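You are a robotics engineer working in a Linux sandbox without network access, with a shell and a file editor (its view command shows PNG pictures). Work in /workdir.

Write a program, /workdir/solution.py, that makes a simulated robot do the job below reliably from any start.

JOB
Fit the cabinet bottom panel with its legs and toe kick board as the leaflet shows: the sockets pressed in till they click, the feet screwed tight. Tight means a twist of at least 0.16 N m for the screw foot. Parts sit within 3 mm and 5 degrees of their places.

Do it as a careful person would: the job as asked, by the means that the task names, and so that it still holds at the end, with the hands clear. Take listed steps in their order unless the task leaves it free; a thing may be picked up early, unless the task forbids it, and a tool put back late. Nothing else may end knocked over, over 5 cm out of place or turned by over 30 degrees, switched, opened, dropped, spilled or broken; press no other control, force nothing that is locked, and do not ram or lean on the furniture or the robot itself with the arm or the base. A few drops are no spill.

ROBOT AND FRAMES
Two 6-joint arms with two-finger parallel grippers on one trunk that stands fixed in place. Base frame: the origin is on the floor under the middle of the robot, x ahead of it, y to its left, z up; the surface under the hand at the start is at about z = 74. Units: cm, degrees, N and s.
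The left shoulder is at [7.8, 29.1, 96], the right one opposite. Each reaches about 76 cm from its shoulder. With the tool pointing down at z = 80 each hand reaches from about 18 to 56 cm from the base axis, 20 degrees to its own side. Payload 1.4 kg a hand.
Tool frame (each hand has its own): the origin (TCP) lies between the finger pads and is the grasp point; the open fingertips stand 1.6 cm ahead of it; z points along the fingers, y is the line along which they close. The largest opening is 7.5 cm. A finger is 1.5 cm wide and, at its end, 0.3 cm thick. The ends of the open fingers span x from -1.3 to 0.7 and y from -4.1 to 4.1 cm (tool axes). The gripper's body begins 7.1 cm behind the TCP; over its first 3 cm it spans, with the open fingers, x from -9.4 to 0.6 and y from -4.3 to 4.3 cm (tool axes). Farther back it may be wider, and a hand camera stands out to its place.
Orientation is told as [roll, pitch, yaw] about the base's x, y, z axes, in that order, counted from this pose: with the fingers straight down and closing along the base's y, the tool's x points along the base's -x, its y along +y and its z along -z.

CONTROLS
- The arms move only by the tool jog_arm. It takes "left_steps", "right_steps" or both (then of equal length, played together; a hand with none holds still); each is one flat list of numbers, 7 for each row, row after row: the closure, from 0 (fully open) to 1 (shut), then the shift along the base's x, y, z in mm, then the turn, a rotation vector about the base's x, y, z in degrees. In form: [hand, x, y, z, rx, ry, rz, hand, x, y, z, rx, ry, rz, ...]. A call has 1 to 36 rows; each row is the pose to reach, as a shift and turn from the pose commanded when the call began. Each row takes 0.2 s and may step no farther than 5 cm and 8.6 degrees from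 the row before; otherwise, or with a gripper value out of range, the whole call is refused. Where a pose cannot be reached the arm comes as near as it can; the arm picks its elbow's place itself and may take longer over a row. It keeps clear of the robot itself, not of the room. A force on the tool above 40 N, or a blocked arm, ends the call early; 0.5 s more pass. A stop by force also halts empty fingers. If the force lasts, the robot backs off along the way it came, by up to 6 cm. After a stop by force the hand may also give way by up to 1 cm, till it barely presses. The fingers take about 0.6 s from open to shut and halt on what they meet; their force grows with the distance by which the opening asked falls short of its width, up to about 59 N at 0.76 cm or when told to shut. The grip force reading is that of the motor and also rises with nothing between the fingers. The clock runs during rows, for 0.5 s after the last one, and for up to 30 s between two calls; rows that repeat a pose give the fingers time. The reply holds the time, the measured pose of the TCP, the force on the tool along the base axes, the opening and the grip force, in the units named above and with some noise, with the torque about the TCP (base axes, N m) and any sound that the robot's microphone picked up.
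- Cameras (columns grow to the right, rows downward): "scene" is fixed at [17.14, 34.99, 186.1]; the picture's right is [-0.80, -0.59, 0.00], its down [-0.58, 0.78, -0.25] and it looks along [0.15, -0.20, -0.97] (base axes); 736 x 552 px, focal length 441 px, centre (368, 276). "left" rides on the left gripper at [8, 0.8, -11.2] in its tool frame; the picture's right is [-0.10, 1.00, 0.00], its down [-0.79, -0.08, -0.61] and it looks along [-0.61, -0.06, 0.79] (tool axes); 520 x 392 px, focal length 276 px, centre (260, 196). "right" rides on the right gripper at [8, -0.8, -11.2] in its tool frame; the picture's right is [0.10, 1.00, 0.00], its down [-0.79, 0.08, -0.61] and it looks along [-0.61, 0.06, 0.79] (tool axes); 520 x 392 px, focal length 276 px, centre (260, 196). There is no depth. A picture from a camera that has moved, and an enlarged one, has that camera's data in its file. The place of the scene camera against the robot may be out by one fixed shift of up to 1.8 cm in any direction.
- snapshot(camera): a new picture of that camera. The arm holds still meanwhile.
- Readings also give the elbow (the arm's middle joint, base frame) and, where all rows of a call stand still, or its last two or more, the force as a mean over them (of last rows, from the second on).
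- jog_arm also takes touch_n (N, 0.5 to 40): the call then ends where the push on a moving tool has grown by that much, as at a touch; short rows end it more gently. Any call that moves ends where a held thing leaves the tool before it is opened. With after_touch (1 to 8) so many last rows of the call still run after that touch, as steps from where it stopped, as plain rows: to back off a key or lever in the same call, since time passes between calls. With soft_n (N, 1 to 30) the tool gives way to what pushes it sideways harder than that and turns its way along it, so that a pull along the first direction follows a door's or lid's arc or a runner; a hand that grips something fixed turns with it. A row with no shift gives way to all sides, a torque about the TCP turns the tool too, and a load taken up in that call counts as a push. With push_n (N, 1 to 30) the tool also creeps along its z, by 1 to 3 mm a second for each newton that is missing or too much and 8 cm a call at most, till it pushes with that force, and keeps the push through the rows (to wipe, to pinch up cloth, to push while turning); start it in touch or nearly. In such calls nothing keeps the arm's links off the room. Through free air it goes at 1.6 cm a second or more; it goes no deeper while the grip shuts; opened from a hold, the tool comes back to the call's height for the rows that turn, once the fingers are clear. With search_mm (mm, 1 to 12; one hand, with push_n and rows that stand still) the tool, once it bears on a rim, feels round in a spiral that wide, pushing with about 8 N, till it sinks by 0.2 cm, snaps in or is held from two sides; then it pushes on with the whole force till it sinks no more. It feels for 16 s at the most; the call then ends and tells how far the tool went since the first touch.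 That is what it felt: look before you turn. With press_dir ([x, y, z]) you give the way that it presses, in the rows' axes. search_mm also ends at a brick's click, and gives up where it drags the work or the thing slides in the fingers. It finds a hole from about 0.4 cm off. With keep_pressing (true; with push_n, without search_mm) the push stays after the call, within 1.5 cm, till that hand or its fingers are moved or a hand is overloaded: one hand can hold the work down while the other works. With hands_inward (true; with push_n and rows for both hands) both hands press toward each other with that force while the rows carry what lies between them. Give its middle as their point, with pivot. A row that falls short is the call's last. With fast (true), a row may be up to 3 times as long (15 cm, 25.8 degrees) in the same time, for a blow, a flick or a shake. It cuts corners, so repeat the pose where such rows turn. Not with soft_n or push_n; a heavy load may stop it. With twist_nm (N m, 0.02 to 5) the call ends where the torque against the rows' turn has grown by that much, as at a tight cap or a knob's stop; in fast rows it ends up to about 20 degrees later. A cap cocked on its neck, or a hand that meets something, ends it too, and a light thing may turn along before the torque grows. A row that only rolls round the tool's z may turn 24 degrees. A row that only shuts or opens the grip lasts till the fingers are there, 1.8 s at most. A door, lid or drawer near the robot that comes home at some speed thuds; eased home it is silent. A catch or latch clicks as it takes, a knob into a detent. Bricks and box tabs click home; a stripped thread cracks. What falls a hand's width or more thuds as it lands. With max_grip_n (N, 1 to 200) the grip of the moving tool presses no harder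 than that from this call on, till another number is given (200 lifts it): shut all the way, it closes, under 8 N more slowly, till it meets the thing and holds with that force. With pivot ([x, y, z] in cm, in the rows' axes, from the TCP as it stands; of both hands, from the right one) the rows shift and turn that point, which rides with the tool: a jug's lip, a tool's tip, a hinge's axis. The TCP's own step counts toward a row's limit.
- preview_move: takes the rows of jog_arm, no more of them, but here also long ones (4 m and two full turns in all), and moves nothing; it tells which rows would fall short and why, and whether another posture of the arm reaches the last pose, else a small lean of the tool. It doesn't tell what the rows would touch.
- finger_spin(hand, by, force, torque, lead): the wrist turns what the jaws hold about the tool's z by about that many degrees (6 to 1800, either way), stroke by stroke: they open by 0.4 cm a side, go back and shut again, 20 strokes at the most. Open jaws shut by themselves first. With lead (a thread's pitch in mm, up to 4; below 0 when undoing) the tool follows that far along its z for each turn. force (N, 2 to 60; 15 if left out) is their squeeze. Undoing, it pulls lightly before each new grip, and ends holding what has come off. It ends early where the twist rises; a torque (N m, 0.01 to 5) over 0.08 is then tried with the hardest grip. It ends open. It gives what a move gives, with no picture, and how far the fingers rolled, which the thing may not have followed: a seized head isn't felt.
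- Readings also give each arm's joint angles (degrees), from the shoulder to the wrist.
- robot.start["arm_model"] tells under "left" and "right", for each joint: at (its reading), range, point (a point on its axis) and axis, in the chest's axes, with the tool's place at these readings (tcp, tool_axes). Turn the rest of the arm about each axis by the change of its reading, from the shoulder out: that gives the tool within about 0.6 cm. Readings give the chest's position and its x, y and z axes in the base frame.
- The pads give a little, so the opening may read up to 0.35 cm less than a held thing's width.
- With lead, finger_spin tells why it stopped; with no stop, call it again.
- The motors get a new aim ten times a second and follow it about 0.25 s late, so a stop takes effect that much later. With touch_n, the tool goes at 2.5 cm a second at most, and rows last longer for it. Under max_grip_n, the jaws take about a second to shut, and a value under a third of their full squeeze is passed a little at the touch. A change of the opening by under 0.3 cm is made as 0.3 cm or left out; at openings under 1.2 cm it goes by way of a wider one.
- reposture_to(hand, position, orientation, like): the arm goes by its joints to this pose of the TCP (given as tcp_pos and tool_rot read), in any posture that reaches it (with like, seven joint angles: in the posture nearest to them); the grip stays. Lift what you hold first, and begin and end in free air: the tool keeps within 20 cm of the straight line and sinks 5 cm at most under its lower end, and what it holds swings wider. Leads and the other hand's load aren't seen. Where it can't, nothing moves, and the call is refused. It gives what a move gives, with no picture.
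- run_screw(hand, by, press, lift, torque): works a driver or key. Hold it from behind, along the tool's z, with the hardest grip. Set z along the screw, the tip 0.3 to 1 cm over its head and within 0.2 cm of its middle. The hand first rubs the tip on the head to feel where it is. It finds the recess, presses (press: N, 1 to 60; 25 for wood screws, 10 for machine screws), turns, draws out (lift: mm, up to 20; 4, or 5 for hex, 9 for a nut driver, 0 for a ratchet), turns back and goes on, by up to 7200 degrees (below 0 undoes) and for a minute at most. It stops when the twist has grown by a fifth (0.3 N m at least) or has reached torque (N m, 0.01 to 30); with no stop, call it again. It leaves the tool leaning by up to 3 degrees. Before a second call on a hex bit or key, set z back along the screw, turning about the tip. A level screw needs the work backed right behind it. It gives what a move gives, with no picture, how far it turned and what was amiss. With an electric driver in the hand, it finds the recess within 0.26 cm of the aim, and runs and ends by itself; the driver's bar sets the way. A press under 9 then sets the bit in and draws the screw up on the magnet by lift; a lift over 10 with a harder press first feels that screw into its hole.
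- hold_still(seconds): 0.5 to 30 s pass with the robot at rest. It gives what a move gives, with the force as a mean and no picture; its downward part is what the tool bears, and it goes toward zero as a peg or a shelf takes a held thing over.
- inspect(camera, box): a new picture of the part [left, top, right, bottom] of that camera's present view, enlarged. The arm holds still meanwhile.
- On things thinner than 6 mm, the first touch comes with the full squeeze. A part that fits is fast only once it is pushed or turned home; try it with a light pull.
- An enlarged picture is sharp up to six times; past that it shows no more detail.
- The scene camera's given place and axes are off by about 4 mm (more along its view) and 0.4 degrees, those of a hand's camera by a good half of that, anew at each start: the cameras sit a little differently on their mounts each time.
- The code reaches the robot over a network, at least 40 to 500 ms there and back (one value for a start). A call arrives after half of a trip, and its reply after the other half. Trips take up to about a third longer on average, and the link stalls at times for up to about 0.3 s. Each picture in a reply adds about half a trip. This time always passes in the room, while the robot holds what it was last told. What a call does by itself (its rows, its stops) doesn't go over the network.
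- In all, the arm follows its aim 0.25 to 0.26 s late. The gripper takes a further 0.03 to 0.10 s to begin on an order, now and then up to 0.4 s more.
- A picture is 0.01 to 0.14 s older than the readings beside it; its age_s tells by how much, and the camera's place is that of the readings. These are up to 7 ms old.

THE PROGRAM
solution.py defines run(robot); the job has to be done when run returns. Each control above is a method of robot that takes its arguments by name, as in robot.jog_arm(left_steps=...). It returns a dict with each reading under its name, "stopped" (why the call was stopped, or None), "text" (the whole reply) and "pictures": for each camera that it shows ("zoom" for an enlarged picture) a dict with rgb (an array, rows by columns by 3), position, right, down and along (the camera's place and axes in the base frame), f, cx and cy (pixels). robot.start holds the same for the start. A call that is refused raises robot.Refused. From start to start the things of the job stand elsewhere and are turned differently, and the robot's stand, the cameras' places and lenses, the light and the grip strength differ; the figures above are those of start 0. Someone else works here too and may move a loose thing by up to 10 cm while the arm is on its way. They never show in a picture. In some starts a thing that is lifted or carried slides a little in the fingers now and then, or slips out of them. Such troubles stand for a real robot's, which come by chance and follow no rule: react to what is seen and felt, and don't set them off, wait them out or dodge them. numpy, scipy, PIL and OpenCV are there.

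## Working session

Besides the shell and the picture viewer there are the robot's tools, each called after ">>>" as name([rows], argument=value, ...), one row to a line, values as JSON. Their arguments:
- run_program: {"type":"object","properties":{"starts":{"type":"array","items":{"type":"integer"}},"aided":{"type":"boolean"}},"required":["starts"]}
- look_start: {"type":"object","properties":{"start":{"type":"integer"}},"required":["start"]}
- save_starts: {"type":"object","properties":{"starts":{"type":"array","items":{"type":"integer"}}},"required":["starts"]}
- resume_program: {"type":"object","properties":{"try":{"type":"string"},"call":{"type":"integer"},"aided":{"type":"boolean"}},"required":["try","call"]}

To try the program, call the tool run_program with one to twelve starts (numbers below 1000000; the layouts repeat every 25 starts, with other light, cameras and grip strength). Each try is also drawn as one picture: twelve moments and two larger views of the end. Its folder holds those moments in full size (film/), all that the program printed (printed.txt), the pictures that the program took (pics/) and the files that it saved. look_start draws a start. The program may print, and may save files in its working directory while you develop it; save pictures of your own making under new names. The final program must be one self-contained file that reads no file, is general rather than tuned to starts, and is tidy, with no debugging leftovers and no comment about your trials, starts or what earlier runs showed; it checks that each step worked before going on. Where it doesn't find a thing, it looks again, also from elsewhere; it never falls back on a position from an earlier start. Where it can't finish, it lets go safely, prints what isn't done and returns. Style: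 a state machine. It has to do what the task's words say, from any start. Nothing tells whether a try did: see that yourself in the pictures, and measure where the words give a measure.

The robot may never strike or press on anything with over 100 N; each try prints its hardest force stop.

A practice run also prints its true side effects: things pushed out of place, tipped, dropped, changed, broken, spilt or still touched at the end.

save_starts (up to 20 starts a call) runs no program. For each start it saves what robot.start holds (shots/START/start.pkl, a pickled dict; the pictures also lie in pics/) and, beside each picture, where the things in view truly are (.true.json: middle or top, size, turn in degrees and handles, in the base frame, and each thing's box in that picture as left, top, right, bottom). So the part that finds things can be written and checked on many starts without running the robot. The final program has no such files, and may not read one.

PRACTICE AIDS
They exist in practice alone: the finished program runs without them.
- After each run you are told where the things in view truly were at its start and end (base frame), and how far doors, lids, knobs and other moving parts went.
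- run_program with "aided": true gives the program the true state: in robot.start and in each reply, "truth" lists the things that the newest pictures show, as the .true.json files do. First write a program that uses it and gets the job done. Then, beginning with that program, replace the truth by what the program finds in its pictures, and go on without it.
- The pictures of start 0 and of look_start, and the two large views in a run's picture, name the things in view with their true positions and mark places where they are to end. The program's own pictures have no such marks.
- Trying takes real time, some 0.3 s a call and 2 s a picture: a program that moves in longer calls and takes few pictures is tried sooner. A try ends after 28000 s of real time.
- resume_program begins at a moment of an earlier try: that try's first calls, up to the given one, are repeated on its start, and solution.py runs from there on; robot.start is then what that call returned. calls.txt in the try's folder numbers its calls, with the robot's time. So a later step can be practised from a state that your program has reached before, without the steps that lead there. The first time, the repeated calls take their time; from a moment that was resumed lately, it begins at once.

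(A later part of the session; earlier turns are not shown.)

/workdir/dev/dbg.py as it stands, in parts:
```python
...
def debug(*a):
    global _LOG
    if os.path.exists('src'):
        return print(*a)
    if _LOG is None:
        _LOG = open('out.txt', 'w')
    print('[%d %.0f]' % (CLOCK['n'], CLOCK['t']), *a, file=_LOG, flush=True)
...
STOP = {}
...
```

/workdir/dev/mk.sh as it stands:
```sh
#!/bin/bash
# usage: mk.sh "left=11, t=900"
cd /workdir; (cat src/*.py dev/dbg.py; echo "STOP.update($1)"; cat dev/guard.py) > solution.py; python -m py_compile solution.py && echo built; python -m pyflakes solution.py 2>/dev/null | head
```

```bash
cd /workdir && cat src/68_grip.py src/40_arm.py
```

```text
# ---------------------------------------------------------------- working with a held part

# How a part goes in: how high over its seat it meets the rim, below which height it is in, the force that takes it
# that far, the headings in which it can be dipped in, from where to where it is slid then, and its leading point.
Entry = namedtuple('Entry', 'touch inside force headings slide tip', defaults=(range(0, 360, 30), (-0.35, 0.9), (0, 0, 0)))
ENTRIES = {'socket': Entry(0.9, 0.58, 11), 'leg': Entry(1.6, 1.1, 5, range(45, 360, 90)),
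           'clip': Entry(6.0, 5.4, 3, slide=(0.7, -1.2)), 'foot': Entry(1.6, 1.41, 5, slide=(-0.5, 0.9)),
           'board': Entry(1.4, 1.0, 1.5, tip=(0, PIN_Y, 2.75))}
DIP = 9.0
MOST_SAG = np.repeat([0.4, 1.0], 3)
PIN_GAP = 1.28                                          # from a pin to the middle of the eye that it touches
FINE_LEG = Shape('black', LEG.solids, 0.1)


def grips_something(arm, hold):
    return -0.45 < arm.width - hold.width < 0.25


def without_spin(frame, former):
    """The pose with the turn about its own axis that it had before."""
    return frame @ turn('z', -rotvec(former[:3, :3].T @ frame[:3, :3])[2])


def read_tenon(view, frame, hidden):
    """A standing leg's pose, turned as its square tenon shows."""
    frame, _ = best_match(view, LEG, [frame], 1.5, hidden)
    frame = fit(view, LEG, frame, [1, 1, 0.2, 2, 2, 8], hidden).frame
    return max((fit(view, FINE_LEG, frame @ turn('z', angle), [0.2, 0.2, 0.2, 1, 1, 20], hidden, 0.25, frame[:3, :3])
                for angle in range(0, 90, 15)), key=lambda result: result.support)


class Grip:
    """A part in a hand, and the pose to which it is being worked."""

    def __init__(self, move, part):
        self.arm, self.hold, self.part, self.goal = move.arm, move.hold, part, move.target
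        self.entry, self.arm.weight = ENTRIES[part.kind.name], part.kind.weight
        planned, self.tip, self.phase, self.mishaps = inv(move.grip), pose(self.entry.tip), 0, 0
        self.sag = np.zeros(6)
        self.held = self.trusted = shifted(planned, step_between(planned, inv(self.arm.tool) @ part.frame)[:3] * [1, 0, 1])

    @property
    def frame(self):
        return self.arm.tool @ self.held

    @property
    def offset(self):
        """Shift and turn from the goal to the part, at its leading point."""
        return step_between(self.goal @ self.tip, self.frame @ self.tip)

    @property
    def load(self):
        return apply(self.held, np.concatenate([shape.points[::8] for shape, _ in self.part.things]))

    @property
    def place(self):
        """The shift from the goal to the part, in the goal's axes."""
        return self.offset[:3] @ self.goal[:3, :3]

    def tool_at(self, offset):
        return nudged(self.goal @ self.tip, offset) @ inv(self.held @ self.tip)

    def tool_for(self, height=0.0):
        return self.tool_at(np.r_[height * UP, 0, 0, 0])

    def tool_by(self, place):
        """The tool pose to ask for, so that the part comes to a place given in the goal's axes."""
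        return self.tool_at(np.r_[self.goal[:3, :3] @ place, 0, 0, 0] - self.sag)

    def move_by(self, *places):
        """Takes the part through free air to these places, and learns at each by how much the arm misses it."""
        for place in places:
            self.arm.line(self.tool_by(place))
            miss = self.offset - np.r_[self.goal[:3, :3] @ place, 0, 0, 0]
            self.sag = np.clip(self.sag + 0.4 * miss, -MOST_SAG, MOST_SAG)
            debug('  by', np.array(place), self.place - place, self.offset[3:])
        self.check()

    def push(self, places, forces, point=None):
        """Takes the part through places while it is pushed with forces at a point of it, all in the goal's axes."""
        point, tools = self.entry.tip if point is None else point, map(self.tool_by, places)
        self.arm.play([self.arm.aim_for(tool, self.goal[:3, :3] @ force, apply(tool @ self.held, point))
                       for tool, force in zip(tools, forces)])
        debug('  push', np.array(places[-1]), np.array(forces[-1]), '->', self.place, self.offset[3:], 'F %.1f' % self.arm.pressing())
        self.check()

    def stand_level(self):
        """Presses the board's lower edge down at its goal's height and takes from that how high and how level it lies in the fingers."""
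        for _ in range(4):
            place = self.place * [1, 1, 0]
            self.push([place] * 6, np.outer([0, 1, 2, 3, 4, 4], -UP), np.zeros(3))
            error = step_between(np.eye(4), inv(self.goal) @ self.frame) * [0, 0, 1, 0, 1, 0]
            self.held = self.trusted = inv(self.arm.tool) @ self.goal @ nudged(inv(self.goal) @ self.frame, -error)
            debug('  level', error)
            if abs(error[2]) < 0.4 and abs(error[4]) < 1.5:
                return
        raise Setback('the board does not stand level')

    def check(self):
        if not grips_something(self.arm, self.hold):
            raise Setback(f'the {self.part.kind.name} is not in the fingers')

    def refit(self, view, world, doubtful=False):
        """Takes from the hand's picture how the part lies in the fingers; a large slide counts only where it shows plainly."""
        tool, kind, guess = self.arm.tool, self.part.kind, self.frame
        hidden = world.hiding(view, kind.shape, guess, self.part)
        tight, loose = (fit(view, kind.shape, guess, spread, hidden, reach, tool[:3, :3], tool @ self.trusted)
                        for spread, reach in (([0.2, 0.15, 0.2, 1, 1, 3], 0.5), ([1, 0.3, 1, 3, 15, 10], 1.3)))
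        lead = 0.06 if loose.support > 0.8 or doubtful else 0.25
        slid = loose.support > tight.support + lead + 0.3 * ramp(loose.cover, 0.4, 0.15)
        found = loose if slid else tight
        if found.support > 0.3:
            self.held = inv(tool) @ (found.frame if kind.period else without_spin(found.frame, guess))
            self.trusted = self.held if slid or found.cover > 0.55 else self.trusted
        debug('  inhand', step_between(guess, self.frame), 'tight %.2f %.2f %.2f' % tight[2:], 'loose %.2f' % loose.support, 'SLID' * bool(slid))
        keep('hand', view, [(kind.shape, self.frame)], hidden)

    def aim(self, offset, force):
        tool = self.tool_at(np.asarray(offset, float))
        return self.arm.aim_for(tool, -force * UP, (tool @ self.held @ self.tip)[:3, 3])

    def work(self, offsets, forces):
        """Takes the part through these offsets from the goal while it is pressed down with these forces."""
        self.arm.play([self.aim(offset, force) for offset, force in zip(offsets, forces)], joint_step=3.5)
        debug('  work ->', self.offset, 'F %.1f' % self.arm.pressing(), self.arm.width)
        self.check()

    def press(self, height, force, rows=4, place=None):
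        """Brings the part upright to a height over the goal and presses it down there; returns the height reached."""
        offset = np.r_[self.offset[:2] if place is None else place, height, 0, 0, 0]
        self.arm.play(list(np.linspace(self.arm.aim, self.aim(offset, force), rows + 1)[1:]))
        debug('  press %.2f %.0f ->' % (height, force), self.offset, 'F %.1f' % self.arm.pressing(), self.arm.width)
        self.check()
        return self.offset[2]

    def feel_rim(self, place):
        """Rests the part on the rim beside the hole and takes the goal's height from that; False if it is in already."""
        entry = self.entry
        self.work([np.r_[place[:2], entry.touch + up, 0, 0, 0] for up in (0.5, 0.5, 0.5, 0.3, 0, 0, 0, 0, 0)],
                  np.array([0, 0, 0, 0, 0.1, 0.4, 0.7, 1, 1]) * entry.force)
        error = self.offset - np.r_[place[:2], entry.touch, 0, 0, 0]
        if error[2] < -0.7 or error[:3] @ unit(place) < -0.4:
            return False
        self.goal = shifted(self.goal, error[2] * UP)
        self.work([np.r_[place[:2], entry.touch + 0.6, 0, 0, 0]] * 2 + [np.r_[0, 0, entry.touch + 0.6, 0, 0, 0]] * 2, [0] * 4)
        return True

    def dips(self, obstacles):
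        """The directions in which the arm has the reach and the room to dip the part, the best first."""
        arm, ways = self.arm, (self.goal[:3, :3] @ rot_about('z', list(self.entry.headings)))[:, :, 0]
        tools = np.array([self.tool_at(np.r_[self.entry.touch * UP, DIP * np.cross(UP, way)]) for way in ways])
        gaps = clearance(*robot_points(arm.side, tools, self.hold.width), obstacles.supports + obstacles.others)
        outward = ways @ unit(arm.tool[:3, 0] * [-1, -1, 0])
        costs = 4 * ramp(joint_margin(arm.joints_near(tools)), 28, 8) + 4 * ramp(gaps, 0.4, -0.4) - 0.6 * abs(outward) - 0.2 * outward
        debug('  dips', costs)
        return ways[np.argsort(costs)[:(costs < costs.min() + 1.5).sum()]]

    def spiral(self, radii, forces, yaw, count):
        """Rubs the part over the rim in a spiral, from the first radius and force to the second, and ends in the middle.

        The force swells and ebbs on the way, since friction holds the soft arm back.
        """
        angle, height = np.radians(45) * np.arange(count) + self.phase, self.entry.touch - 0.05
        reach, pushes = np.linspace(*radii, count), np.linspace(*forces, count) * (1 + 0.7 * np.sin(1.7 * angle))
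        offsets = np.c_[reach * np.cos(angle), reach * np.sin(angle), np.full(count, height),
                        np.cos(0.6 * angle), np.sin(0.6 * angle), yaw * np.sin(0.77 * angle)]
        self.phase += 2
        self.work([offsets[0], *offsets, *[[0, 0, height, 0, 0, 0]] * 2], [0, *pushes, *[forces[1]] * 2])

    def tilt_in(self, way, yaw):
        """Dips the part's low edge past the rim, slides it up against the far side and rights it there."""
        lean, (start, end) = DIP * np.cross(UP, way), self.entry.slide
        marks = [(start, 0.6, 0, 0, 0), (start, 0.6, 1, 0, 0), (start, 0.4, 1, 0, 0), (start, 0, 1, 0, 1.5),
                 (end / 3, -0.1, 1, yaw, 1.5), (end, -0.1, 1, -yaw, 1.5), (0.8 * end, -0.1, 0.5, yaw, 2.5),
                 (0.55 * end, -0.1, 0, -yaw, 3), (0.1 * end, -0.1, -0.15, 0, 3)]
        marks = np.array([np.r_[along * way + (self.entry.touch + up) * UP, tilt * lean + spin * UP, force]
                          for along, up, tilt, spin, force in marks])
        rows = np.concatenate([marks[:1]] + [np.linspace(a, b, 4)[1:] for a, b in zip(marks, marks[1:])])
        self.work(rows[:, :6], rows[:, 6])

    def take_anew(self):
        """Lets a part that is jammed in its hole right itself between the fingers."""
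        height = self.press(self.offset[2], 0)
        self.arm.work_fingers(self.hold.width + 0.8)
        self.arm.work_fingers(0)
        self.held = self.trusted = inv(self.arm.tool) @ shifted(self.goal, height / 2 * UP)
        self.check()

    def lower(self):
        """Lowers the part where it is till something bears it."""
        for _ in range(25):
            if self.arm.pressing() > 2 or apply(self.frame, self.part.kind.shape.points)[:, 2].min() < TABLE_Z:
                return
            self.arm.line(shifted(self.arm.tool, -1.2 * UP))

    def let_go(self):
        self.arm.weight = 0.0
        self.press(self.offset[2], 0)
        self.part.frame = self.frame
        self.arm.work_fingers(self.hold.width + self.hold.play)
        self.arm.line(backed_off(self.arm.tool))


# ---------------------------------------------------------------- the arms

FINGERS_DOWN = np.diag([-1.0, 1.0, -1.0])
JOINT_LOW = np.array([-148, -88, 25, -88, 2, -118.0])
JOINT_HIGH = np.array([173, 118, 175, 88, 178, 118.0])
JOINT_POINTS = np.array([[0, 0, 0], [2, 0, 0], [2, 0, 26.4], [26.5, 0, 32.4], [26.5, 0, 25], [26.5, 0, 25]])
STIFFNESS = np.radians([80, 80, 80, 10, 10, 10])        # N m per degree
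DEAD_BAND = 0.28                                        # degrees that friction holds a joint off its aim
LOAD_SHARE = 0.42                                       # of the links' give, what a push at the hand brings out
FULL_OPENING = 7.5
# What the readings miss: joint offsets, give of the links (degrees per N m), place of the base, camera mount.
ERROR_MEAN = np.r_[np.zeros(6), 0.07, 0.07, 0.07, 0.55, 0.7, 0.6, np.zeros(12)]
ERROR_SPREAD = np.r_[[2.0] * 6, 0.01, 0.1, 0.1, 0.3, 0.3, 0.01, [1.5] * 3, 0.2, 0.2, 0.6, [0.04] * 3, [0.25] * 3]


class Setback(Exception):
    """A step did not go as planned."""


def tool_axes(heading, tilt=0):
    """Fingers down, then swung out by tilt toward the heading."""
    return rot_about('z', heading) @ rot_about('y', -np.asarray(tilt)) @ FINGERS_DOWN


def shoulder(side):
    return np.array([6.0, 30.0 * side, 96.0])


def joints_for(side, tools):
    """The six joint angles that bring the tool to each pose; out of reach the elbow is straight."""
    wrist = (tools @ [-4.4, 0, -16.63, 1])[..., :3] - shoulder(side)
    ahead, fingers = unit(wrist * [1, 1, 0]), tools[..., :3, 2]
    across = np.cross(UP, ahead)
    pitch = np.arctan2((fingers * ahead).sum(-1), fingers[..., 2]) % (2 * np.pi)
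    out, up = (wrist * ahead).sum(-1) - 2 - 7.4 * np.sin(pitch), wrist[..., 2] - 7.4 * np.cos(pitch)
    upper, fore, reach = 26.4, np.hypot(24.5, 6), np.hypot(out, up)
    raised = np.arccos(np.clip((upper ** 2 + reach ** 2 - fore ** 2) / (2 * upper * reach), -1, 1))
    bent = np.arccos(np.clip((upper ** 2 + fore ** 2 - reach ** 2) / (2 * upper * fore), -1, 1))
    lift, elbow = np.pi / 2 - np.arctan2(up, out) - raised, np.pi - bent + np.arctan2(6, 24.5)
    hinge = np.cross(np.sin(pitch)[..., None] * ahead + np.cos(pitch)[..., None] * UP, across)
    back = -tools[..., :3, 0]
    roll = np.arctan2(-(np.cross(hinge, back) * fingers).sum(-1), (hinge * back).sum(-1))
    swing = np.arcsin(np.clip((fingers * across).sum(-1), -1, 1))
    return np.degrees(np.stack([-side * np.arctan2(wrist[..., 1], wrist[..., 0]), lift, elbow,
                                pitch - lift - elbow, np.pi / 2 + side * swing, side * roll], -1))


def unstretched(joints, least):
    """Draws the hand in till the elbow has this bend at least; near a straight elbow the force readings run wild."""
    return joints + np.maximum(least - joints[..., 2:3], 0) * np.array([0, -0.49, 1, -0.51, 0, 0])


def joint_margin(joints):
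    return np.minimum(joints - JOINT_LOW, JOINT_HIGH - joints).min(-1)


def linkage(side, joints):
    """The tool's pose, and a point and the direction of each joint's axis."""
    axes = np.array([[0, 0, -side], [0, 1, 0], [0, 1, 0], [0, 1, 0], [side, 0, 0], [0, 0, side]], float)
    frame, points, directions = pose(shoulder(side)), [], []
    for point, axis, turned in zip(JOINT_POINTS, axes, rot(axes * (joints - [0, 0, 90, 90, 90, 0])[:, None])):
        points.append(apply(frame, point))
        directions.append(frame[:3, :3] @ axis)
        frame = frame @ pose(point - turned @ point, turned)
    return frame @ pose([22.1, 0, 8.37], FINGERS_DOWN), np.array(points), np.array(directions)


def jacobian(side, joints, point):
    """Joint torques (N m) for each unit of force (N) at a point and of torque."""
    _, points, directions = linkage(side, joints)
    return np.c_[np.cross(directions, point - points) / 100, directions]


def weight_torques(side, joints):
    tool, points, directions = linkage(side, joints)
    links = [((points[1] + points[2]) / 2, 1.2, 1), ((points[2] + points[3]) / 2, 0.9, 2),
             (points[4], 0.4, 3), (apply(tool, [-4, 0, -10]), 0.7, 5)]
    return sum((np.cross(middle - points, -0.0981 * mass * UP) * directions).sum(1) * (np.arange(6) <= last)
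               for middle, mass, last in links)


def true_tool(side, joints, errors, load=0.0):
    """Where the tool really is at these joint readings, while the joints bear down with load (N m)."""
    bent = joints + errors[:6] + errors[6:12] * (weight_torques(side, joints) - LOAD_SHARE * load)
    return nudged(np.eye(4), errors[12:18]) @ linkage(side, bent)[0]


class Arm:
    """One arm with its gripper and camera: knows its true pose and moves it."""

    def __init__(self, robot, name):
        self.robot, self.name, self.side = robot, name, 1 if name == 'left' else -1
        self.errors, self.mount, self.white = ERROR_MEAN.copy(), np.eye(4), None
        self.closure, self.weight, self.parked, self.aim_known, self.heard = 0.0, 0.0, False, False, ''
        self.take(robot.start)
        self.aim = self.ordered = self.joints

    def take(self, reply):
        axes = Rotation.from_euler('xyz', reply[self.name + '_tool_rot'], degrees=True).as_matrix() @ FINGERS_DOWN
        self.reading = pose(reply[self.name + '_tcp_pos'], axes)
        self.joints = joints_for(self.side, self.reading)
        self.width, self.twist = reply[self.name + '_grip_width'], reply[self.name + '_wrist_torque'][2]
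        self.heard += str(reply.get('heard') or '')
        if reply.get('stopped'):
            self.aim, self.ordered, self.aim_known = self.joints, self.joints, False

    @property
    def load(self):
        """The torques with which the joints press on something, beyond their friction."""
        lag = self.aim - self.joints
        return STIFFNESS * (lag - np.clip(lag, -DEAD_BAND, DEAD_BAND))

    @property
    def tool(self):
        return true_tool(self.side, self.joints, self.errors, self.load)

    @property
    def lagging(self):
        lag = step_between(self.reading, linkage(self.side, self.aim)[0])
        return norm(lag[:3]) > 1.3 or norm(lag[3:]) > 3

    def pressing(self):
        """The force with which the tool presses down."""
        slopes = jacobian(self.side, self.joints, self.reading[:3, 3])
        return -np.linalg.lstsq(slopes[:, :3], self.load, rcond=None)[0][2]

    def joints_near(self, tools):
        """The joint readings for tool poses, but for the give of the links."""
        return joints_for(self.side, inv(nudged(np.eye(4), self.errors[12:18])) @ tools) - self.errors[:6]

    def joints_at(self, tool):
        """The joint readings at which the tool really has this pose."""
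        joints = self.joints_near(tool)
        return unstretched(joints - self.errors[6:12] * weight_torques(self.side, joints), JOINT_LOW[2] + 1)

    def aim_for(self, tool, force, point):
        """The joint aims at which the tool has this pose while it presses with a force at a point."""
        joints = self.joints_at(tool)
        torques = jacobian(self.side, joints + self.errors[:6], point)[:, :3] @ force
        return joints + torques * (1 / STIFFNESS + LOAD_SHARE * self.errors[6:12])

    def order_for(self, aim):
        """The joint angles to ask for, so that the weight in the hand brings the arm down to this aim."""
        return aim + self.weight * jacobian(self.side, aim, linkage(self.side, aim)[0][:3, 3])[:, 2] / STIFFNESS

    def strides(self, path):
        """For each step along a path of joint angles: the tool's shift, its swing, and the turn of lift or elbow."""
        poses = [linkage(self.side, joints)[0] for joints in path]
        steps = np.array([step_between(a, b) for a, b in zip(poses, poses[1:])])
        return np.c_[norm(steps[:, :3]), norm(steps[:, 3:]), abs(np.diff(path, axis=0))[:, 1:3].max(1)]

    def play(self, aims, joint_step=90.0, **options):
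        """Runs through joint aims, a row or more each; returns why it was stopped, if it was."""
        self.parked = False
        widest, done = 25 if options.get('fast') else 8.5, 0
        orders = [self.ordered, *map(self.order_for, aims)]
        counts = (self.strides(orders) / [0.54 * widest, 0.96 * widest, joint_step]).max(1).astype(int) + 1
        aims, orders = (np.concatenate([path[:1]] + [np.linspace(a, b, n + 1)[1:] for a, b, n in zip(path, path[1:], counts)])
                        for path in ([self.aim, *aims], orders))
        poses = [linkage(self.side, order)[0] for order in orders]
        while done < len(poses) - 1:
            rows = [np.zeros(6)]
            for tool in poses[done + 1:done + 37]:
                row = step_between(poses[done], tool)
                if len(rows) > 1 and (norm(row[3:]) > 170 or norm(row[3:] - rows[-1][3:]) > widest):
                    break
                rows.append(row)
            steps = [float(x) for row in rows[1:] for x in (self.closure, *10 * row[:3], *row[3:])]
            reply = self.robot.jog_arm(**{self.name + '_steps': steps}, **options)
            done += len(rows) - 1
            self.aim, self.ordered = aims[done], orders[done]
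            self.take(reply)
            if reply['stopped']:
                return reply['stopped']
        return None

    def paced(self, path, shift, swing):
        """Rows of at most this shift and swing along a path of joint aims from the present one, eased at both ends."""
        path = np.array([self.aim, *path])
        fine = np.concatenate([np.linspace(a, b, int(abs(b - a).max() / 4) + 2)[1:] for a, b in zip(path, path[1:])])
        fine = np.r_[path[:1], fine]
        length = np.r_[0, np.cumsum((self.strides(fine) / [shift, swing, 1.7 * shift]).max(1) + 1e-6)]
        for count in itertools.count(1):
            row = np.arange(count)
            strides = np.minimum(1, np.minimum(1.8 * (row + 1), 0.3 * (count - row) ** 2) / shift)
            if strides.sum() >= length[-1]:
                marks = np.cumsum(strides) / strides.sum() * length[-1]
                return list(np.stack([np.interp(marks, length, column) for column in fine.T], -1))

    def follow(self, path, shift=4.0, swing=7.5):
        """Moves through free air along joint readings, the last of them landed with friction allowed for."""
        before = path[max(len(path) - 3, 0)] if len(path) > 1 else self.joints
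        last = path[-1] + np.clip(path[-1] - before, -0.6 * DEAD_BAND, 0.6 * DEAD_BAND)
        stopped = self.play(self.paced([*path[:-1], last], shift, swing), **({'fast': True} if swing > 8 else {}))
        if stopped:
            raise Setback(f'the {self.name} arm was stopped: {stopped}')

    def line(self, *tools):
        """Moves the tool along straight lines."""
        path = []
        for start, end in zip([self.tool, *tools], tools):
            step = step_between(start, end)
            count = int(max(norm(step[:3]) / 2, norm(step[3:]) / 10)) + 1
            path += [self.joints_at(nudged(start, step * (k + 1) / count)) for k in range(count)]
        self.follow(path, 2.0)

    def reposture(self, joints):
        """Goes straight to these joint readings, which also makes the aim known again."""
        order = self.order_for(joints)
        tool = linkage(self.side, order)[0]
        angles = Rotation.from_matrix(tool[:3, :3] @ FINGERS_DOWN).as_euler('xyz', degrees=True)
        reply = self.robot.reposture_to(hand=self.name, position=tool[:3, 3].tolist(), orientation=angles.tolist(),
                                        like=np.insert(joints, 2, 0).tolist())
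        self.aim, self.ordered, self.aim_known = joints, order, True
        self.take(reply)

    def settle(self):
        """After a stop the robot's aim is only roughly known; this sets it anew."""
        if not self.aim_known:
            self.reposture(self.aim)

    @property
    def parking(self):
        return pose([8, 55 * self.side, 100], tool_axes(85 * self.side))

    def open_to(self, width):
        """Sets the opening for the next move."""
        self.closure = float(np.clip(1 - width / FULL_OPENING, 0, 1))

    def work_fingers(self, width):
        self.open_to(width)
        self.play([self.aim] * 2)

    def view_of(self, picture):
        """A picture of the hand's camera with its true pose, and the gripper marked as hiding things."""
        tool = self.tool
        view = View(picture, self.white, tool @ nudged(np.eye(4), self.errors[18:]) @ self.mount @ inv(self.reading))
        grow = int(0.2 * view.pixels_per_cm(tool[:3, 3]))
        view.hidden = (view.mask([(fingertips(self.width), tool)], grow // 2 + 1)
                       | view.mask([(gripper_body(self.width), tool)], grow * 2))
        return view

    def mark_in(self, view):
        """Marks what this arm hides in the view of another camera."""
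        joints = apply(nudged(np.eye(4), self.errors[12:18]), linkage(self.side, self.joints + self.errors[:6])[1])
        links = np.linspace(joints[1:4], joints[2:5], 10).reshape(-1, 3)
        hand, radii = hand_points(self.width)
        for point, radius in zip(np.r_[links, apply(self.tool, hand)], np.r_[np.full(len(links), 6.5), radii + 1.2]):
            cv2.circle(view.hidden, view.project(point).astype(int).tolist(), int(radius * view.pixels_per_cm(point)), 1, -1)

    def look(self):
        return self.view_of(self.robot.snapshot(camera=self.name)['pictures'][self.name])

    def zoom(self, view, point, span):
        """An enlarged picture about span (cm) high round a point of the present view."""
        return self.view_of(self.robot.inspect(camera=self.name, box=view.box(point, span))['pictures']['zoom'])
```

```bash
cd /workdir && sed -n 428,446p src/70_job.py; cat dev/seg.sh; W=200 dev/seg.sh 033_start49 95 136
```

```text
        return State.ENTER

    def mouth_shift(self, view, under, goal):
        """How far the top of the socket or leg that takes the held part lies beside the goal's axis."""
        shape = under.shape
        guess = pose(goal[:3, 3] + (under.frame[2, 3] - self.move.target[2, 3]) * UP, under.frame[:3, :3])
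        things = [thing for thing in self.world.things(under) if thing[0].colour == 'black' and norm(thing[1][:2, 3] - guess[:2, 3]) > 2]
        hidden = view.mask(things + [(self.part.kind.shape, self.grip.frame)], 3)
        found = fit(view, shape, guess, [0.15, 0.15, 0.03, 1.5, 1.5, 0.2] if under.kind is LEGS else [0.15, 0.15, 0.03, 0.2, 0.2, 1], hidden, 0.4)
        shift = (apply(found.frame, shape.corners.max(0) * UP) - goal[:3, 3]) * [1, 1, 0]
        debug('  mouth', shift, step_between(guess, found.frame), '%.2f %.2f %.2f' % found[2:])
        keep('mouth', view, [(shape, found.frame), (self.part.kind.shape, self.grip.frame)], hidden)
        return shift if found.support > 0.4 else np.zeros(3)

    def enter(self):
        """Feels the part into its hole, in another manner at each try."""
        grip, kind, entry, tries = self.grip, self.part.kind, self.grip.entry, self.entries
        yaw = {'socket': 2 + tries / 2, 'leg': 6 + tries}.get(kind.name, 0)
        ways, grip.arm.heard = grip.dips(self.obstacles()), ''
#!/bin/bash
# seg.sh RUN FROM TO [grep -v pattern]
awk -v a=$2 -v b=$3 '/^\[[0-9]+ [0-9]+\]/{n=substr($1,2)+0} n>=a && n<=b' /workdir/runs/$1/out.txt | grep -v "${4:-cand\|  W }" | sed 's/  */ /g; s/\[ /[/g; s/ \]/]/g; s/; the commanded pose.*//' | cut -c1-${W:-170}
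[95 187] inhand [-0.02 0.09 0. 0.1 0. 0.18] tight 0.94 0.71 0.84 loose 0.96 
[95 187] panel [-0.04 0.13 0.1 0.19 -0.2 0.15] 1.00 0.15 0.56
[95 187] off [0.13 -0.08 0.04 -0.1 0.07 0.21] 
[95 187] == ENTER ('socket', 2)
[95 187] dips [-0.6 -0.25 -0.08 -0.26 -0.38 -0.39 -0.3 -0.13 -0.16 -0.53 -0.76 -0.78]
[96 194] work -> [0.1 0.17 0.84 0.25 -0.27 -0.12] F 1.6 3.81
[97 195] press 0.54 11 -> [-0.03 0.24 0.4 0.29 0.35 -0.03] F 7.6 3.81
[97 195] ENTRY socket 0 0.40 IN 
[97 195] == PRESS_HOME ('socket', 2)
[98 197] press 0.40 18 -> [-0.14 0.26 0.22 0.17 0.48 -0.09] F 13.4 3.81
[99 199] reply jog_arm {'heard': 'snap'}
[99 199] press 0.22 23 -> [-0.38 0.28 -0.34 0.37 0.5 -0.03] F 14.6 3.81
[100 200] press -0.34 0 -> [0.13 0.26 0.03 0.24 -0.74 -0.05] F 0.7 3.81
[102 204] == VERIFY ('socket', 2)
[103 204] panel [0.21 -0.09 0.05 0.23 -0.14 -0.34] 1.00 0.20 0.65
[103 204] verify 0.93 1.00 [35.75 29.37 76.65] 
[103 204] == CHOOSE ('socket', 3)
[103 204] move socket [63.39 46.13 75.58] lean 0 False left (3.9, (-0.15, 0.9), 2.6, 2.0) tilt 30 cost 0.9 True [35.72 8.37 74.8]
[103 204] == APPROACH ('socket', 3)
[105 207] seen [-0.14 0.37 0.32 0.23 -0.55 -0.81] 0.95 1.00 0.88 
[105 207] == GRASP ('socket', 3)
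[107 211] grasp [0.1 -0.02 0.15 -0.02 -0.2 0.13] 3.78 [0.2 -0.05 0.19 0.27 -0.35 0.28]
[108 212] lifted [-0.06 -0. -0.25 -0.19 0.17 -0.03] F -0.5
[109 212] inhand [0.03 -0.03 0.08 0.03 0.15 -0.42] tight 0.97 0.71 0.95 loose 0.99 
[109 212] == CARRY ('socket', 3)
[110 218] arrived [0.15 0.05 0.16 -0.15 -0.25 0.04] [35.03 9.45 133.11 2.94 85.01 -6.07]
[110 218] == LINE_UP ('socket', 3)
[111 218] inhand [0.01 0.02 0.02 -0.05 0.05 -0.19] tight 0.93 0.66 0.94 loose 0.93 
[111 218] panel [-0.19 -0.02 0.03 -0.38 0.03 -0.05] 1.00 0.24 0.46
[111 218] off [0.37 0.09 2.78 0.19 -0.23 -0.1] 
[113 220] inhand [0.02 -0.04 0.05 -0.13 0.04 0.05] tight 0.91 0.70 0.77 loose 0.92 
[113 220] panel [-0.07 0.08 0.15 -0.29 0.11 0.05] 0.93 0.15 0.40
[113 220] off [0.14 0.01 0.03 -0.26 -0.2 0.05] 
[113 220] == ENTER ('socket', 3)
[113 220] dips [-0.28 -0.39 -0.33 -0.29 -0.11 -0.2 -0.56 -0.77 -0.78 -0.57 -0.22 -0.1]
[114 226] work -> [0.05 0. 0.85 0.15 -0.51 -0.25] F 2.5 3.78
[115 228] press 0.55 11 -> [-0.19 -0.04 0.41 -0.1 0.58 -0.21] F 8.9 3.78
[115 228] ENTRY socket 0 0.41 IN 
[115 228] == PRESS_HOME ('socket', 3)
[116 230] press 0.41 18 -> [-0.6 -0.05 0.06 -0.11 1.08 -0.64] F 13.7 3.78
[117 231] press 0.06 23 -> [-0.8 -0.17 -0.11 -0.41 0.96 -0.76] F 18.6 3.78
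[118 232] press -0.11 27 -> [-0.79 -0.21 -0.11 -0.53 0.82 -0.87] F 24.0 3.78
[119 233] press -0.11 31 -> [-0.74 -0.22 -0.09 -0.51 0.83 -0.88] F 28.0 3.78
[120 234] press -0.09 35 -> [-0.7 -0.24 -0.08 -0.55 0.77 -0.88] F 32.4 3.78
[121 236] press 2.20 0 -> [3.28 -2.32 0.56 -4.23 -5. 1.76] F -44.3 3.78
[121 236] == LINE_UP ('socket', 3)
[122 236] inhand [0.01 0.02 -0. 0.03 0.01 0.17] tight 0.90 0.70 0.88 loose 0.86 
[122 236] panel [2.62 -1.86 0.54 -0.14 -0.33 2.66] 0.94 0.15 0.33
[122 236] off [0.18 -0.24 -1.27 -4.24 -4.65 -0.74] 
[124 242] inhand [-0.01 -0.01 -0.05 0.09 0.09 -0.04] tight 0.92 0.70 0.94 loose 0.92 
[124 242] panel [0.16 -0.06 0.22 -0.05 -0.03 0.08] 0.00 0.20 0.00
[124 242] off [3.83 -2.39 -0.79 -4.19 -5.57 0.69] 
[125 248] == CARRY ('socket', 3)
[126 250] resync left True [0.28 -6.4 3.07 17.76 0.55 0.61]
[127 251] arrived [-0.12 -0.05 -0.1 -0.04 0.09 -0.29] [35.88 16.09 125.19 4.25 86.62 -3.31]
[127 251] == LINE_UP ('socket', 3)
[128 251] inhand [-0.43 0.38 0.07 6.57 8.64 1.03] tight 0.65 0.72 0.90 loose 0.94 SLID
[128 251] panel [-0.06 -0.15 -0.09 0.01 -0.01 0.21] 0.15 0.24 0.17
[128 251] off [-0.56 0.32 2.67 6.5 8.75 0.74] 
[130 256] inhand [0. -0. -0.01 0.07 -0.08 0.01] tight 0.90 0.69 0.91 loose 0.91 
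[130 256] panel [0. 0. 0. 0. 0. 0.] 0.00 0.18 0.00
[130 256] off [0.01 -0.05 0.15 0.29 -0.1 -0.02] 
[130 256] == ENTER ('socket', 3)
[130 256] dips [-0.29 -0.12 0.01 -0.27 -0.09 -0.23 -0.58 -0.78 -0.77 -0.55 -0.18 -0.11]
[131 266] work -> [-0.59 0.68 0.34 1.04 1.32 0.45] F 0.9 3.78
[132 268] press 0.04 11 -> [-0.92 0.6 0.01 -0.44 0.95 0.15] F 11.3 3.78
[132 268] ENTRY socket 1 0.01 OUT 
[132 268] == PRESS_HOME ('socket', 3)
[133 269] press 0.01 18 -> [-1.5 0.5 -0.33 -0.54 1.7 -0.08] F 15.3 3.78
[134 271] reply jog_arm {'stopped': 'stopped in row 3 (left hand): the arm was blocked
[134 271] press -0.33 23 -> [-0.67 -0.04 0.35 -1.88 -0.23 -0.09] F -0.0 3.78
[135 273] press 2.20 0 -> [-1.83 0.6 1.14 1.45 2.37 -0.12] F -2.6 3.78
[135 273] == LINE_UP ('socket', 3)
```

```bash
cd /workdir && ls runs/033_start49 | grep -v '^k0\|^s0' | head; sed -n 112,128p runs/033_start49/calls.txt | cut -c1-330; cat dev/dbg.py dev/guard.py
```

```text
calls.txt
film
film.png
out.txt
pics
printed.txt
solution.py
112 219.6 s jog_arm
113 219.9 s snapshot
114 226.4 s jog_arm
115 227.9 s jog_arm
116 229.5 s jog_arm
117 231.1 s jog_arm
118 232.1 s jog_arm
119 233.1 s jog_arm
120 234.1 s jog_arm
121 236.5 s jog_arm
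122 236.7 s snapshot
123 242.2 s jog_arm
124 242.4 s snapshot
125 247.5 s jog_arm
126 249.6 s jog_arm
127 250.7 s reposture_to
128 251.0 s snapshot


# ---- development aids
import os, pickle, time
np.set_printoptions(precision=2, suppress=True, linewidth=200)
_LOG = None
CLOCK = {'t': 0, 'n': 0}
def debug(*a):
    global _LOG
    if os.path.exists('src'):
        return print(*a)
    if _LOG is None:
        _LOG = open('out.txt', 'w')
    print('[%d %.0f]' % (CLOCK['n'], CLOCK['t']), *a, file=_LOG, flush=True)
class Spy:
    def __init__(s, robot):
        s.truth = None; s._r = robot; s.start = robot.start; s.Refused = robot.Refused; s.last = robot.start
    def __getattr__(s, name):
        def call(**k):
            r = getattr(s._r, name)(**k); CLOCK['n'] += 1; CLOCK['t'] = r.get('time_s', CLOCK['t']); s.last = r
            if r.get('truth') is not None and 'pictures' in r and r['pictures']: s.truth = CLOCK['truth'] = r['truth']
            extra = {a: b for a, b in r.items() if not a.startswith(('left', 'right', 'chest', 'text', 'time_s', 'pictures', 'truth', 'both')) and b is not None}
            extra = {a: b for a, b in extra.items() if 'joints allow' not in a and not a.startswith(('stopped in', 'stops so'))}
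            if extra and name not in ('snapshot', 'inspect'): debug('   reply', name, extra)
            return r
        return call
def keep(tag, view, items, hidden=None):
    "saves an overlay picture"
    if os.path.exists('src'): return
    im = (255 * (view.rgb / 255) ** .6).astype('uint8')[..., ::-1].copy()
    hidden = view.hidden if hidden is None else hidden
    im[(hidden > 0) & (cv2.erode(hidden, np.ones((3, 3), 'uint8')) == 0)] = (255, 120, 0)
    k = 2 if im.shape[1] < 600 else 1.5
    im = cv2.resize(im, None, fx=k, fy=k, interpolation=cv2.INTER_CUBIC)
    for sh, T in items:
        P, _, ol = sh.seen_from(apply(inv(T), view.eye))
        for p, s in zip(view.project(apply(T, P)) * k - .5, ol):
            if abs(p).max() < 5000: cv2.circle(im, tuple(int(x) for x in p * 8), 7, (0, 0, 255) if s else (0, 255, 0), -1, cv2.LINE_AA, 3)
    cv2.imwrite('k%04d_%s.jpg' % (CLOCK['n'], tag), im, [1, 85])
    if tag in STOP.get('views', ()):
        names = {id(v): n for n, v in globals().items() if isinstance(v, Shape)}; names.update({id(k.sunk): k.name + ' sunk' for k in ALL_KINDS.values()})
        stash('V' + tag, dict(frame=view.frame, focal=view.focal, centre=view.centre, white=view.white, rgb=view.rgb.astype('uint8'), hidden=np.packbits(view.hidden), mask=np.packbits(hidden), items=[(names.get(id(s)), T) for s, T in items], truth=CLOCK.get('truth')))
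def stash(tag, obj):
    if not os.path.exists('src'): pickle.dump(obj, open('s%04d_%s.pkl' % (CLOCK['n'], tag), 'wb'))
def why_short(arm, path, width, load, obstacles):
    tools = np.array([true_tool(arm.side, joints, arm.errors) for joints in path])
    points, radii = robot_points(arm.side, tools, width)
    if load is not None:
        points, radii = np.concatenate([points, apply(tools, load)], 1), np.r_[radii, np.zeros(len(load))]
    things = obstacles.supports + obstacles.others
    gaps = clearance(points, radii, things, table=True); k = 1 + gaps[1:-1].argmin()
    names = {id(v): n for n, v in globals().items() if isinstance(v, Shape)}
    g = min((float(clearance(points[k], radii, [t])), names.get(id(t[0]), '?')) for t in things)
    ball = np.argmin(clearance(points[k][:, None], radii[:, None], things))
    return 'k%d gap %.1f ends %.1f %.1f %s ball %d at %s' % (k, gaps[k], gaps[0], gaps[-1], g[1], ball, points[k][ball])
TRUE_NAMES = {'leg socket': 'socket', 'plinth leg': 'leg', 'kick clip': 'clip', 'screw foot': 'foot', 'toe kick board': 'board', 'leg holder': 'leg holder', 'socket holder': 'socket holder', 'cabinet bottom panel': 'panel'}
ALL_KINDS = {k.name: k for k in [SOCKETS, LEGS, CLIPS, FEET, BOARDS] + HOLDERS}
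def truth_of(job, part, frame=None):
    T = getattr(job.robot, 'truth', None) or []
    mid = apply(part.frame if frame is None else frame, part.kind.shape.middle)
    mine = [t for t in T if TRUE_NAMES.get(t['name']) == part.kind.name]
    if not mine: return ''
    t = min(mine, key=lambda t: norm(np.array(t['centre']) - mid)); P = [p for p in T if p['name'].startswith('cab')]
    return 'TRUE %s yaw %s tilt %s' % (t['centre'], t['yaw'], t['tilt']) + (' panel %s %s' % (P[0]['centre'][:2], P[0]['yaw']) if P else '')
def truth_all(job):
    T = getattr(job.robot, 'truth', None) or []
    P = [t for t in T if t['name'].startswith('cab')]
    P = CLOCK['P'] = P or CLOCK.get('P')
    if not P: return 'TRUE no panel'
    F = inv(pose(np.array(P[0]['centre']) + 0.9 * UP, rot_about('z', P[0]['yaw'] + 90)))
    out = []
    for name, tag in (('toe kick board', 'B'), ('kick clip', 'c'), ('screw foot', 'f')):
        for t in sorted((t for t in T if t['name'] == name), key=lambda t: t['centre'][1]):
            p = apply(F, t['centre'])
            if abs(p[0]) < 14 and abs(p[1]) < 14 and p[0] < 0: out.append('%s %.1f %.1f %.1f' % (tag, *p) + (' /%.0f' % wrapped(t['yaw'] - P[0]['yaw']) if tag != 'f' else '') + (' tilt %s' % t['tilt'] if t['tilt'] else ''))
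    return 'TRUE ' + ' | '.join(out)
def truth_now(job):
    if not job.robot.start.get('truth'): return ''
    job.robot.inspect(camera='scene', box=job.scene.wide.box(job.world.panel[:3, 3], 44)); return truth_all(job)
def show_world(job, views):
    w = job.world
    for p in w.loose: debug('  W', p.kind.name, p.middle, 'yaw %.0f lean %.0f' % (yaw_of(p.frame), lean_of(p.frame)), p.sunk)
    debug('  missing', {k: w.missing(v) for k, v in ALL_KINDS.items() if w.missing(v)})
    if views: keep('world', views[-1], [t for p in w.loose for t in p.things] + [(PANEL, w.panel)] + w.fixtures[1:])
    if not w.fitted: stash('W', (w.panel, [(p.kind.name, p.frame, p.sunk) for p in w.loose], w.fixtures[1][1], w.table))
def _part(p): return dict(vars(p), kind=p.kind.name)
def _unpart(d):
    p = Part(ALL_KINDS[d['kind']], d['frame']); vars(p).update(d); p.kind = ALL_KINDS[d['kind']]; return p
class Enough(BaseException): pass
STOP = {}
def checkpoint(job, state):
    if state is State.CHOOSE:
        w = job.world
        stash('J', dict(arms=[{k: v for k, v in vars(a).items() if k != 'robot'} for a in job.arms], scene=(job.scene.correction, job.scene.white),
                        panel=w.panel, grid=w.grid, table=w.table, leaflet=w.fixtures[1][1], loose=[_part(p) for p in w.loose],
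                        fitted={k: _part(p) for k, p in w.fitted.items()}, left=len(job.steps), lumps=[T for _, T in w.lumps], steps=[(k.name, s) for k, s in job.steps], arm=job.arms.index(job.arm), clock=dict(CLOCK)))
        if len(job.steps) <= STOP.get('left', -1): raise Enough()
    if CLOCK['t'] > STOP.get('t', 1e9) or job.setbacks > STOP.get('setbacks', 99): raise Enough()
def revive(robot, f):
    D = pickle.load(open(f, 'rb')); job = Job(robot)
    for a, d in zip(job.arms, D['arms']): vars(a).update(d); a.ordered = d.get('ordered', a.aim)
    job.scene.correction, job.scene.white = D['scene']; w = job.world = World(D['panel']); w.grid, w.table = D['grid'], D['table']
    w.fixtures[1] = (LEAFLET, D['leaflet']); w.loose = [_unpart(p) for p in D['loose']]; w.fitted = {k: _unpart(p) for k, p in D['fitted'].items()}
    w.lumps = [(LUMP, T) for T in D.get('lumps', [])]; job.steps = [(ALL_KINDS[k], s) for k, s in D['steps']] if 'steps' in D else job.steps[len(job.steps) - D['left']:]; job.arm = job.arms[D['arm']]; job.calibrated = list(job.arms); CLOCK.update(D['clock'])
    return job
def _experiments():
    if STOP.get('noscrew'):
        def screw(self):
            self.steps.pop(0); return State.CHOOSE
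        Job.screw = screw
    if STOP.get('steps'): STEPS[:] = [STEPS[k] for k in STOP['steps']]
    if STOP.get('again'):
        plain = Job.verify_board
        def verify_board(self):
            state = plain(self)
            if not self.steps and STOP['again']:
                STOP['again'] -= 1; self.steps.append((BOARDS, 2)); self.world.loose.append(self.world.fitted.pop(('board', 2)))
                self.part.set_downs = 1
            return state
        Job.verify_board = verify_board
        plain_hang = Job.hang
        def hang(self):
            global PIN_GAP
            if STOP.get('sabotage') and not STOP['again']:
                STOP['sabotage'] = 0; PIN_GAP = -0.1 if CLOCK['n'] % 2 else 2.66; debug('  SABOTAGE', PIN_GAP)
            try: return plain_hang(self)
            finally: PIN_GAP = 1.28
        Job.hang = hang
def run(robot):
    import traceback, glob
    _experiments()
    robot = Spy(robot); t0 = time.process_time()
    try:
        if STOP.get('resume'): job = revive(robot, STOP["resume"]); job.scene.look(); job.run(State.CHOOSE)
        else: Job(robot).run()
    except Enough: print('stopped early')
    except Exception: debug(traceback.format_exc()); print('EXC', traceback.format_exc()[-200:])
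    debug('cpu %.0f' % (time.process_time() - t0))
```

```bash
cd /workdir && ls runs/033_start49/s0*J.pkl | head -8; python - <<'E'
s=open('dev/dbg.py').read()
s=s.replace("""            if extra and name not in""","""            if STOP.get('raw') and name == 'jog_arm':
                h = 'left' if 'left_steps' in k else 'right'
                debug('   raw', len(k[h + '_steps']) // 7, np.array(k[h + '_steps'][-6:]), 'pos', np.array(r[h + '_tcp_pos']), np.array(r[h + '_tool_rot']), 'F', np.array(r[h + '_contact_force']), 'T', np.array(r[h + '_wrist_torque']), 'J', np.array(r[h + '_joint angles']))
                if STOP['raw'] > 1: debug('   text', r['text'].replace('\\n', ' | '))
            if extra and name not in""")
open('dev/dbg.py','w').write(s)
E
sh dev/mk.sh "t=238, raw=2, resume='/workdir/runs/033_start49/s0103_J.pkl'"; grep -n "resync" -B8 -A6 src/50_plan.py
```

```text
runs/033_start49/s0049_J.pkl
runs/033_start49/s0067_J.pkl
runs/033_start49/s0085_J.pkl
runs/033_start49/s0103_J.pkl
runs/033_start49/s0182_J.pkl
runs/033_start49/s0234_J.pkl
runs/033_start49/s0238_J.pkl
runs/033_start49/s0241_J.pkl
built
231-    if best[0] > 0.3: debug('   route short %.1f' % best[0], arm.name, start, end, load is not None, why_short(arm, best[1], width, load, obstacles))
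232-    return list(best[1][1:-1]) + [end]
233-
234-
235-def travel(arm, tool, obstacles, load=None):
236-    """Takes the tool to a pose in free air: briskly when empty, gently with a load."""
237-    arm.follow(route(arm, tool, obstacles, load), *((7.0, 14.0) if load is None else (4.0, 7.5)))
238-    if arm.lagging or not arm.aim_known:
239:        debug('resync', arm.name, arm.aim_known, arm.aim - arm.joints)
240-        arm.reposture(arm.aim)
241-        if arm.lagging:
242-            raise Setback(f'the {arm.name} arm is held back')
```

>>> resume_program(try="033_start49", call=103)

```text
start 49: the program ran to its end; ended at 243 s after 21 calls; force stops 0; side effects: lg socket4 is still touched; picture: runs/034_start49/film.png
truly, at the start (base frame, cm): plinth leg middle [61.3, -4.4, 77.8], turned -10.0 degrees; plinth leg middle [25.4, 11.5, 77.8], turned 71.0 degrees; plinth leg middle [57.2, 19.1, 77.8], turned -4.0 degrees; plinth leg middle [62.5, -10.7, 77.8], turned -140.0 degrees; kick clip middle [33.2, 62.6, 74.8], turned -113.0 degrees; kick clip middle [26.0, 41.1, 74.8], turned 38.0 degrees; toe kick board middle [37.2, -19.9, 79.4], turned 1.0 degrees; leg socket middle [33.9, 47.4, 75.8], turned 178.0 degrees; screw foot middle [60.7, 9.9, 75.6], turned -124.0 degrees; leg socket middle [55.8, 29.0, 75.8], turned 76.0 degrees; screw foot middle [24.5, -11.5, 75.7], turned 130.0 degrees; leg socket middle [42.6, 63.1, 75.8], turned -72.0 degrees; screw foot middle [46.7, -30.2, 75.6], turned -160.0 degrees; leg socket middle [62.3, 47.4, 75.8], turned -37.0 degrees; screw foot middle [36.1, -10.2, 75.8], turned -90.0 degrees; board holder middle [37.2, -20.9, 75.2], turned -179.0 degrees
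truly, at the end (base frame, cm): plinth leg middle [61.3, -4.4, 77.8], turned -10.0 degrees; plinth leg middle [25.4, 11.5, 77.8], turned 71.0 degrees; plinth leg middle [58.8, 19.0, 77.8], turned -4.0 degrees; plinth leg middle [62.5, -10.7, 77.8], turned -140.0 degrees; kick clip middle [33.2, 62.6, 74.8], turned -113.0 degrees; kick clip middle [26.0, 41.1, 74.8], turned 38.0 degrees; toe kick board middle [37.2, -19.9, 79.4], turned 1.0 degrees; leg socket middle [40.8, 25.9, 76.6], turned -85.0 degrees; screw foot middle [60.7, 9.9, 75.6], turned -124.0 degrees; leg socket middle [52.6, 27.0, 76.6], turned 95.0 degrees; screw foot middle [24.7, -11.8, 75.7], turned 120.0 degrees; leg socket middle [54.5, 6.1, 76.6], turned -85.0 degrees; screw foot middle [46.7, -30.2, 75.6], turned -160.0 degrees; leg socket middle [42.7, 4.9, 76.8], turned -85.0 degrees; screw foot middle [36.6, -11.6, 75.8], turned -87.0 degrees; cabinet bottom panel middle [46.5, 15.8, 74.9], turned -85.0 degrees
stopped early
```

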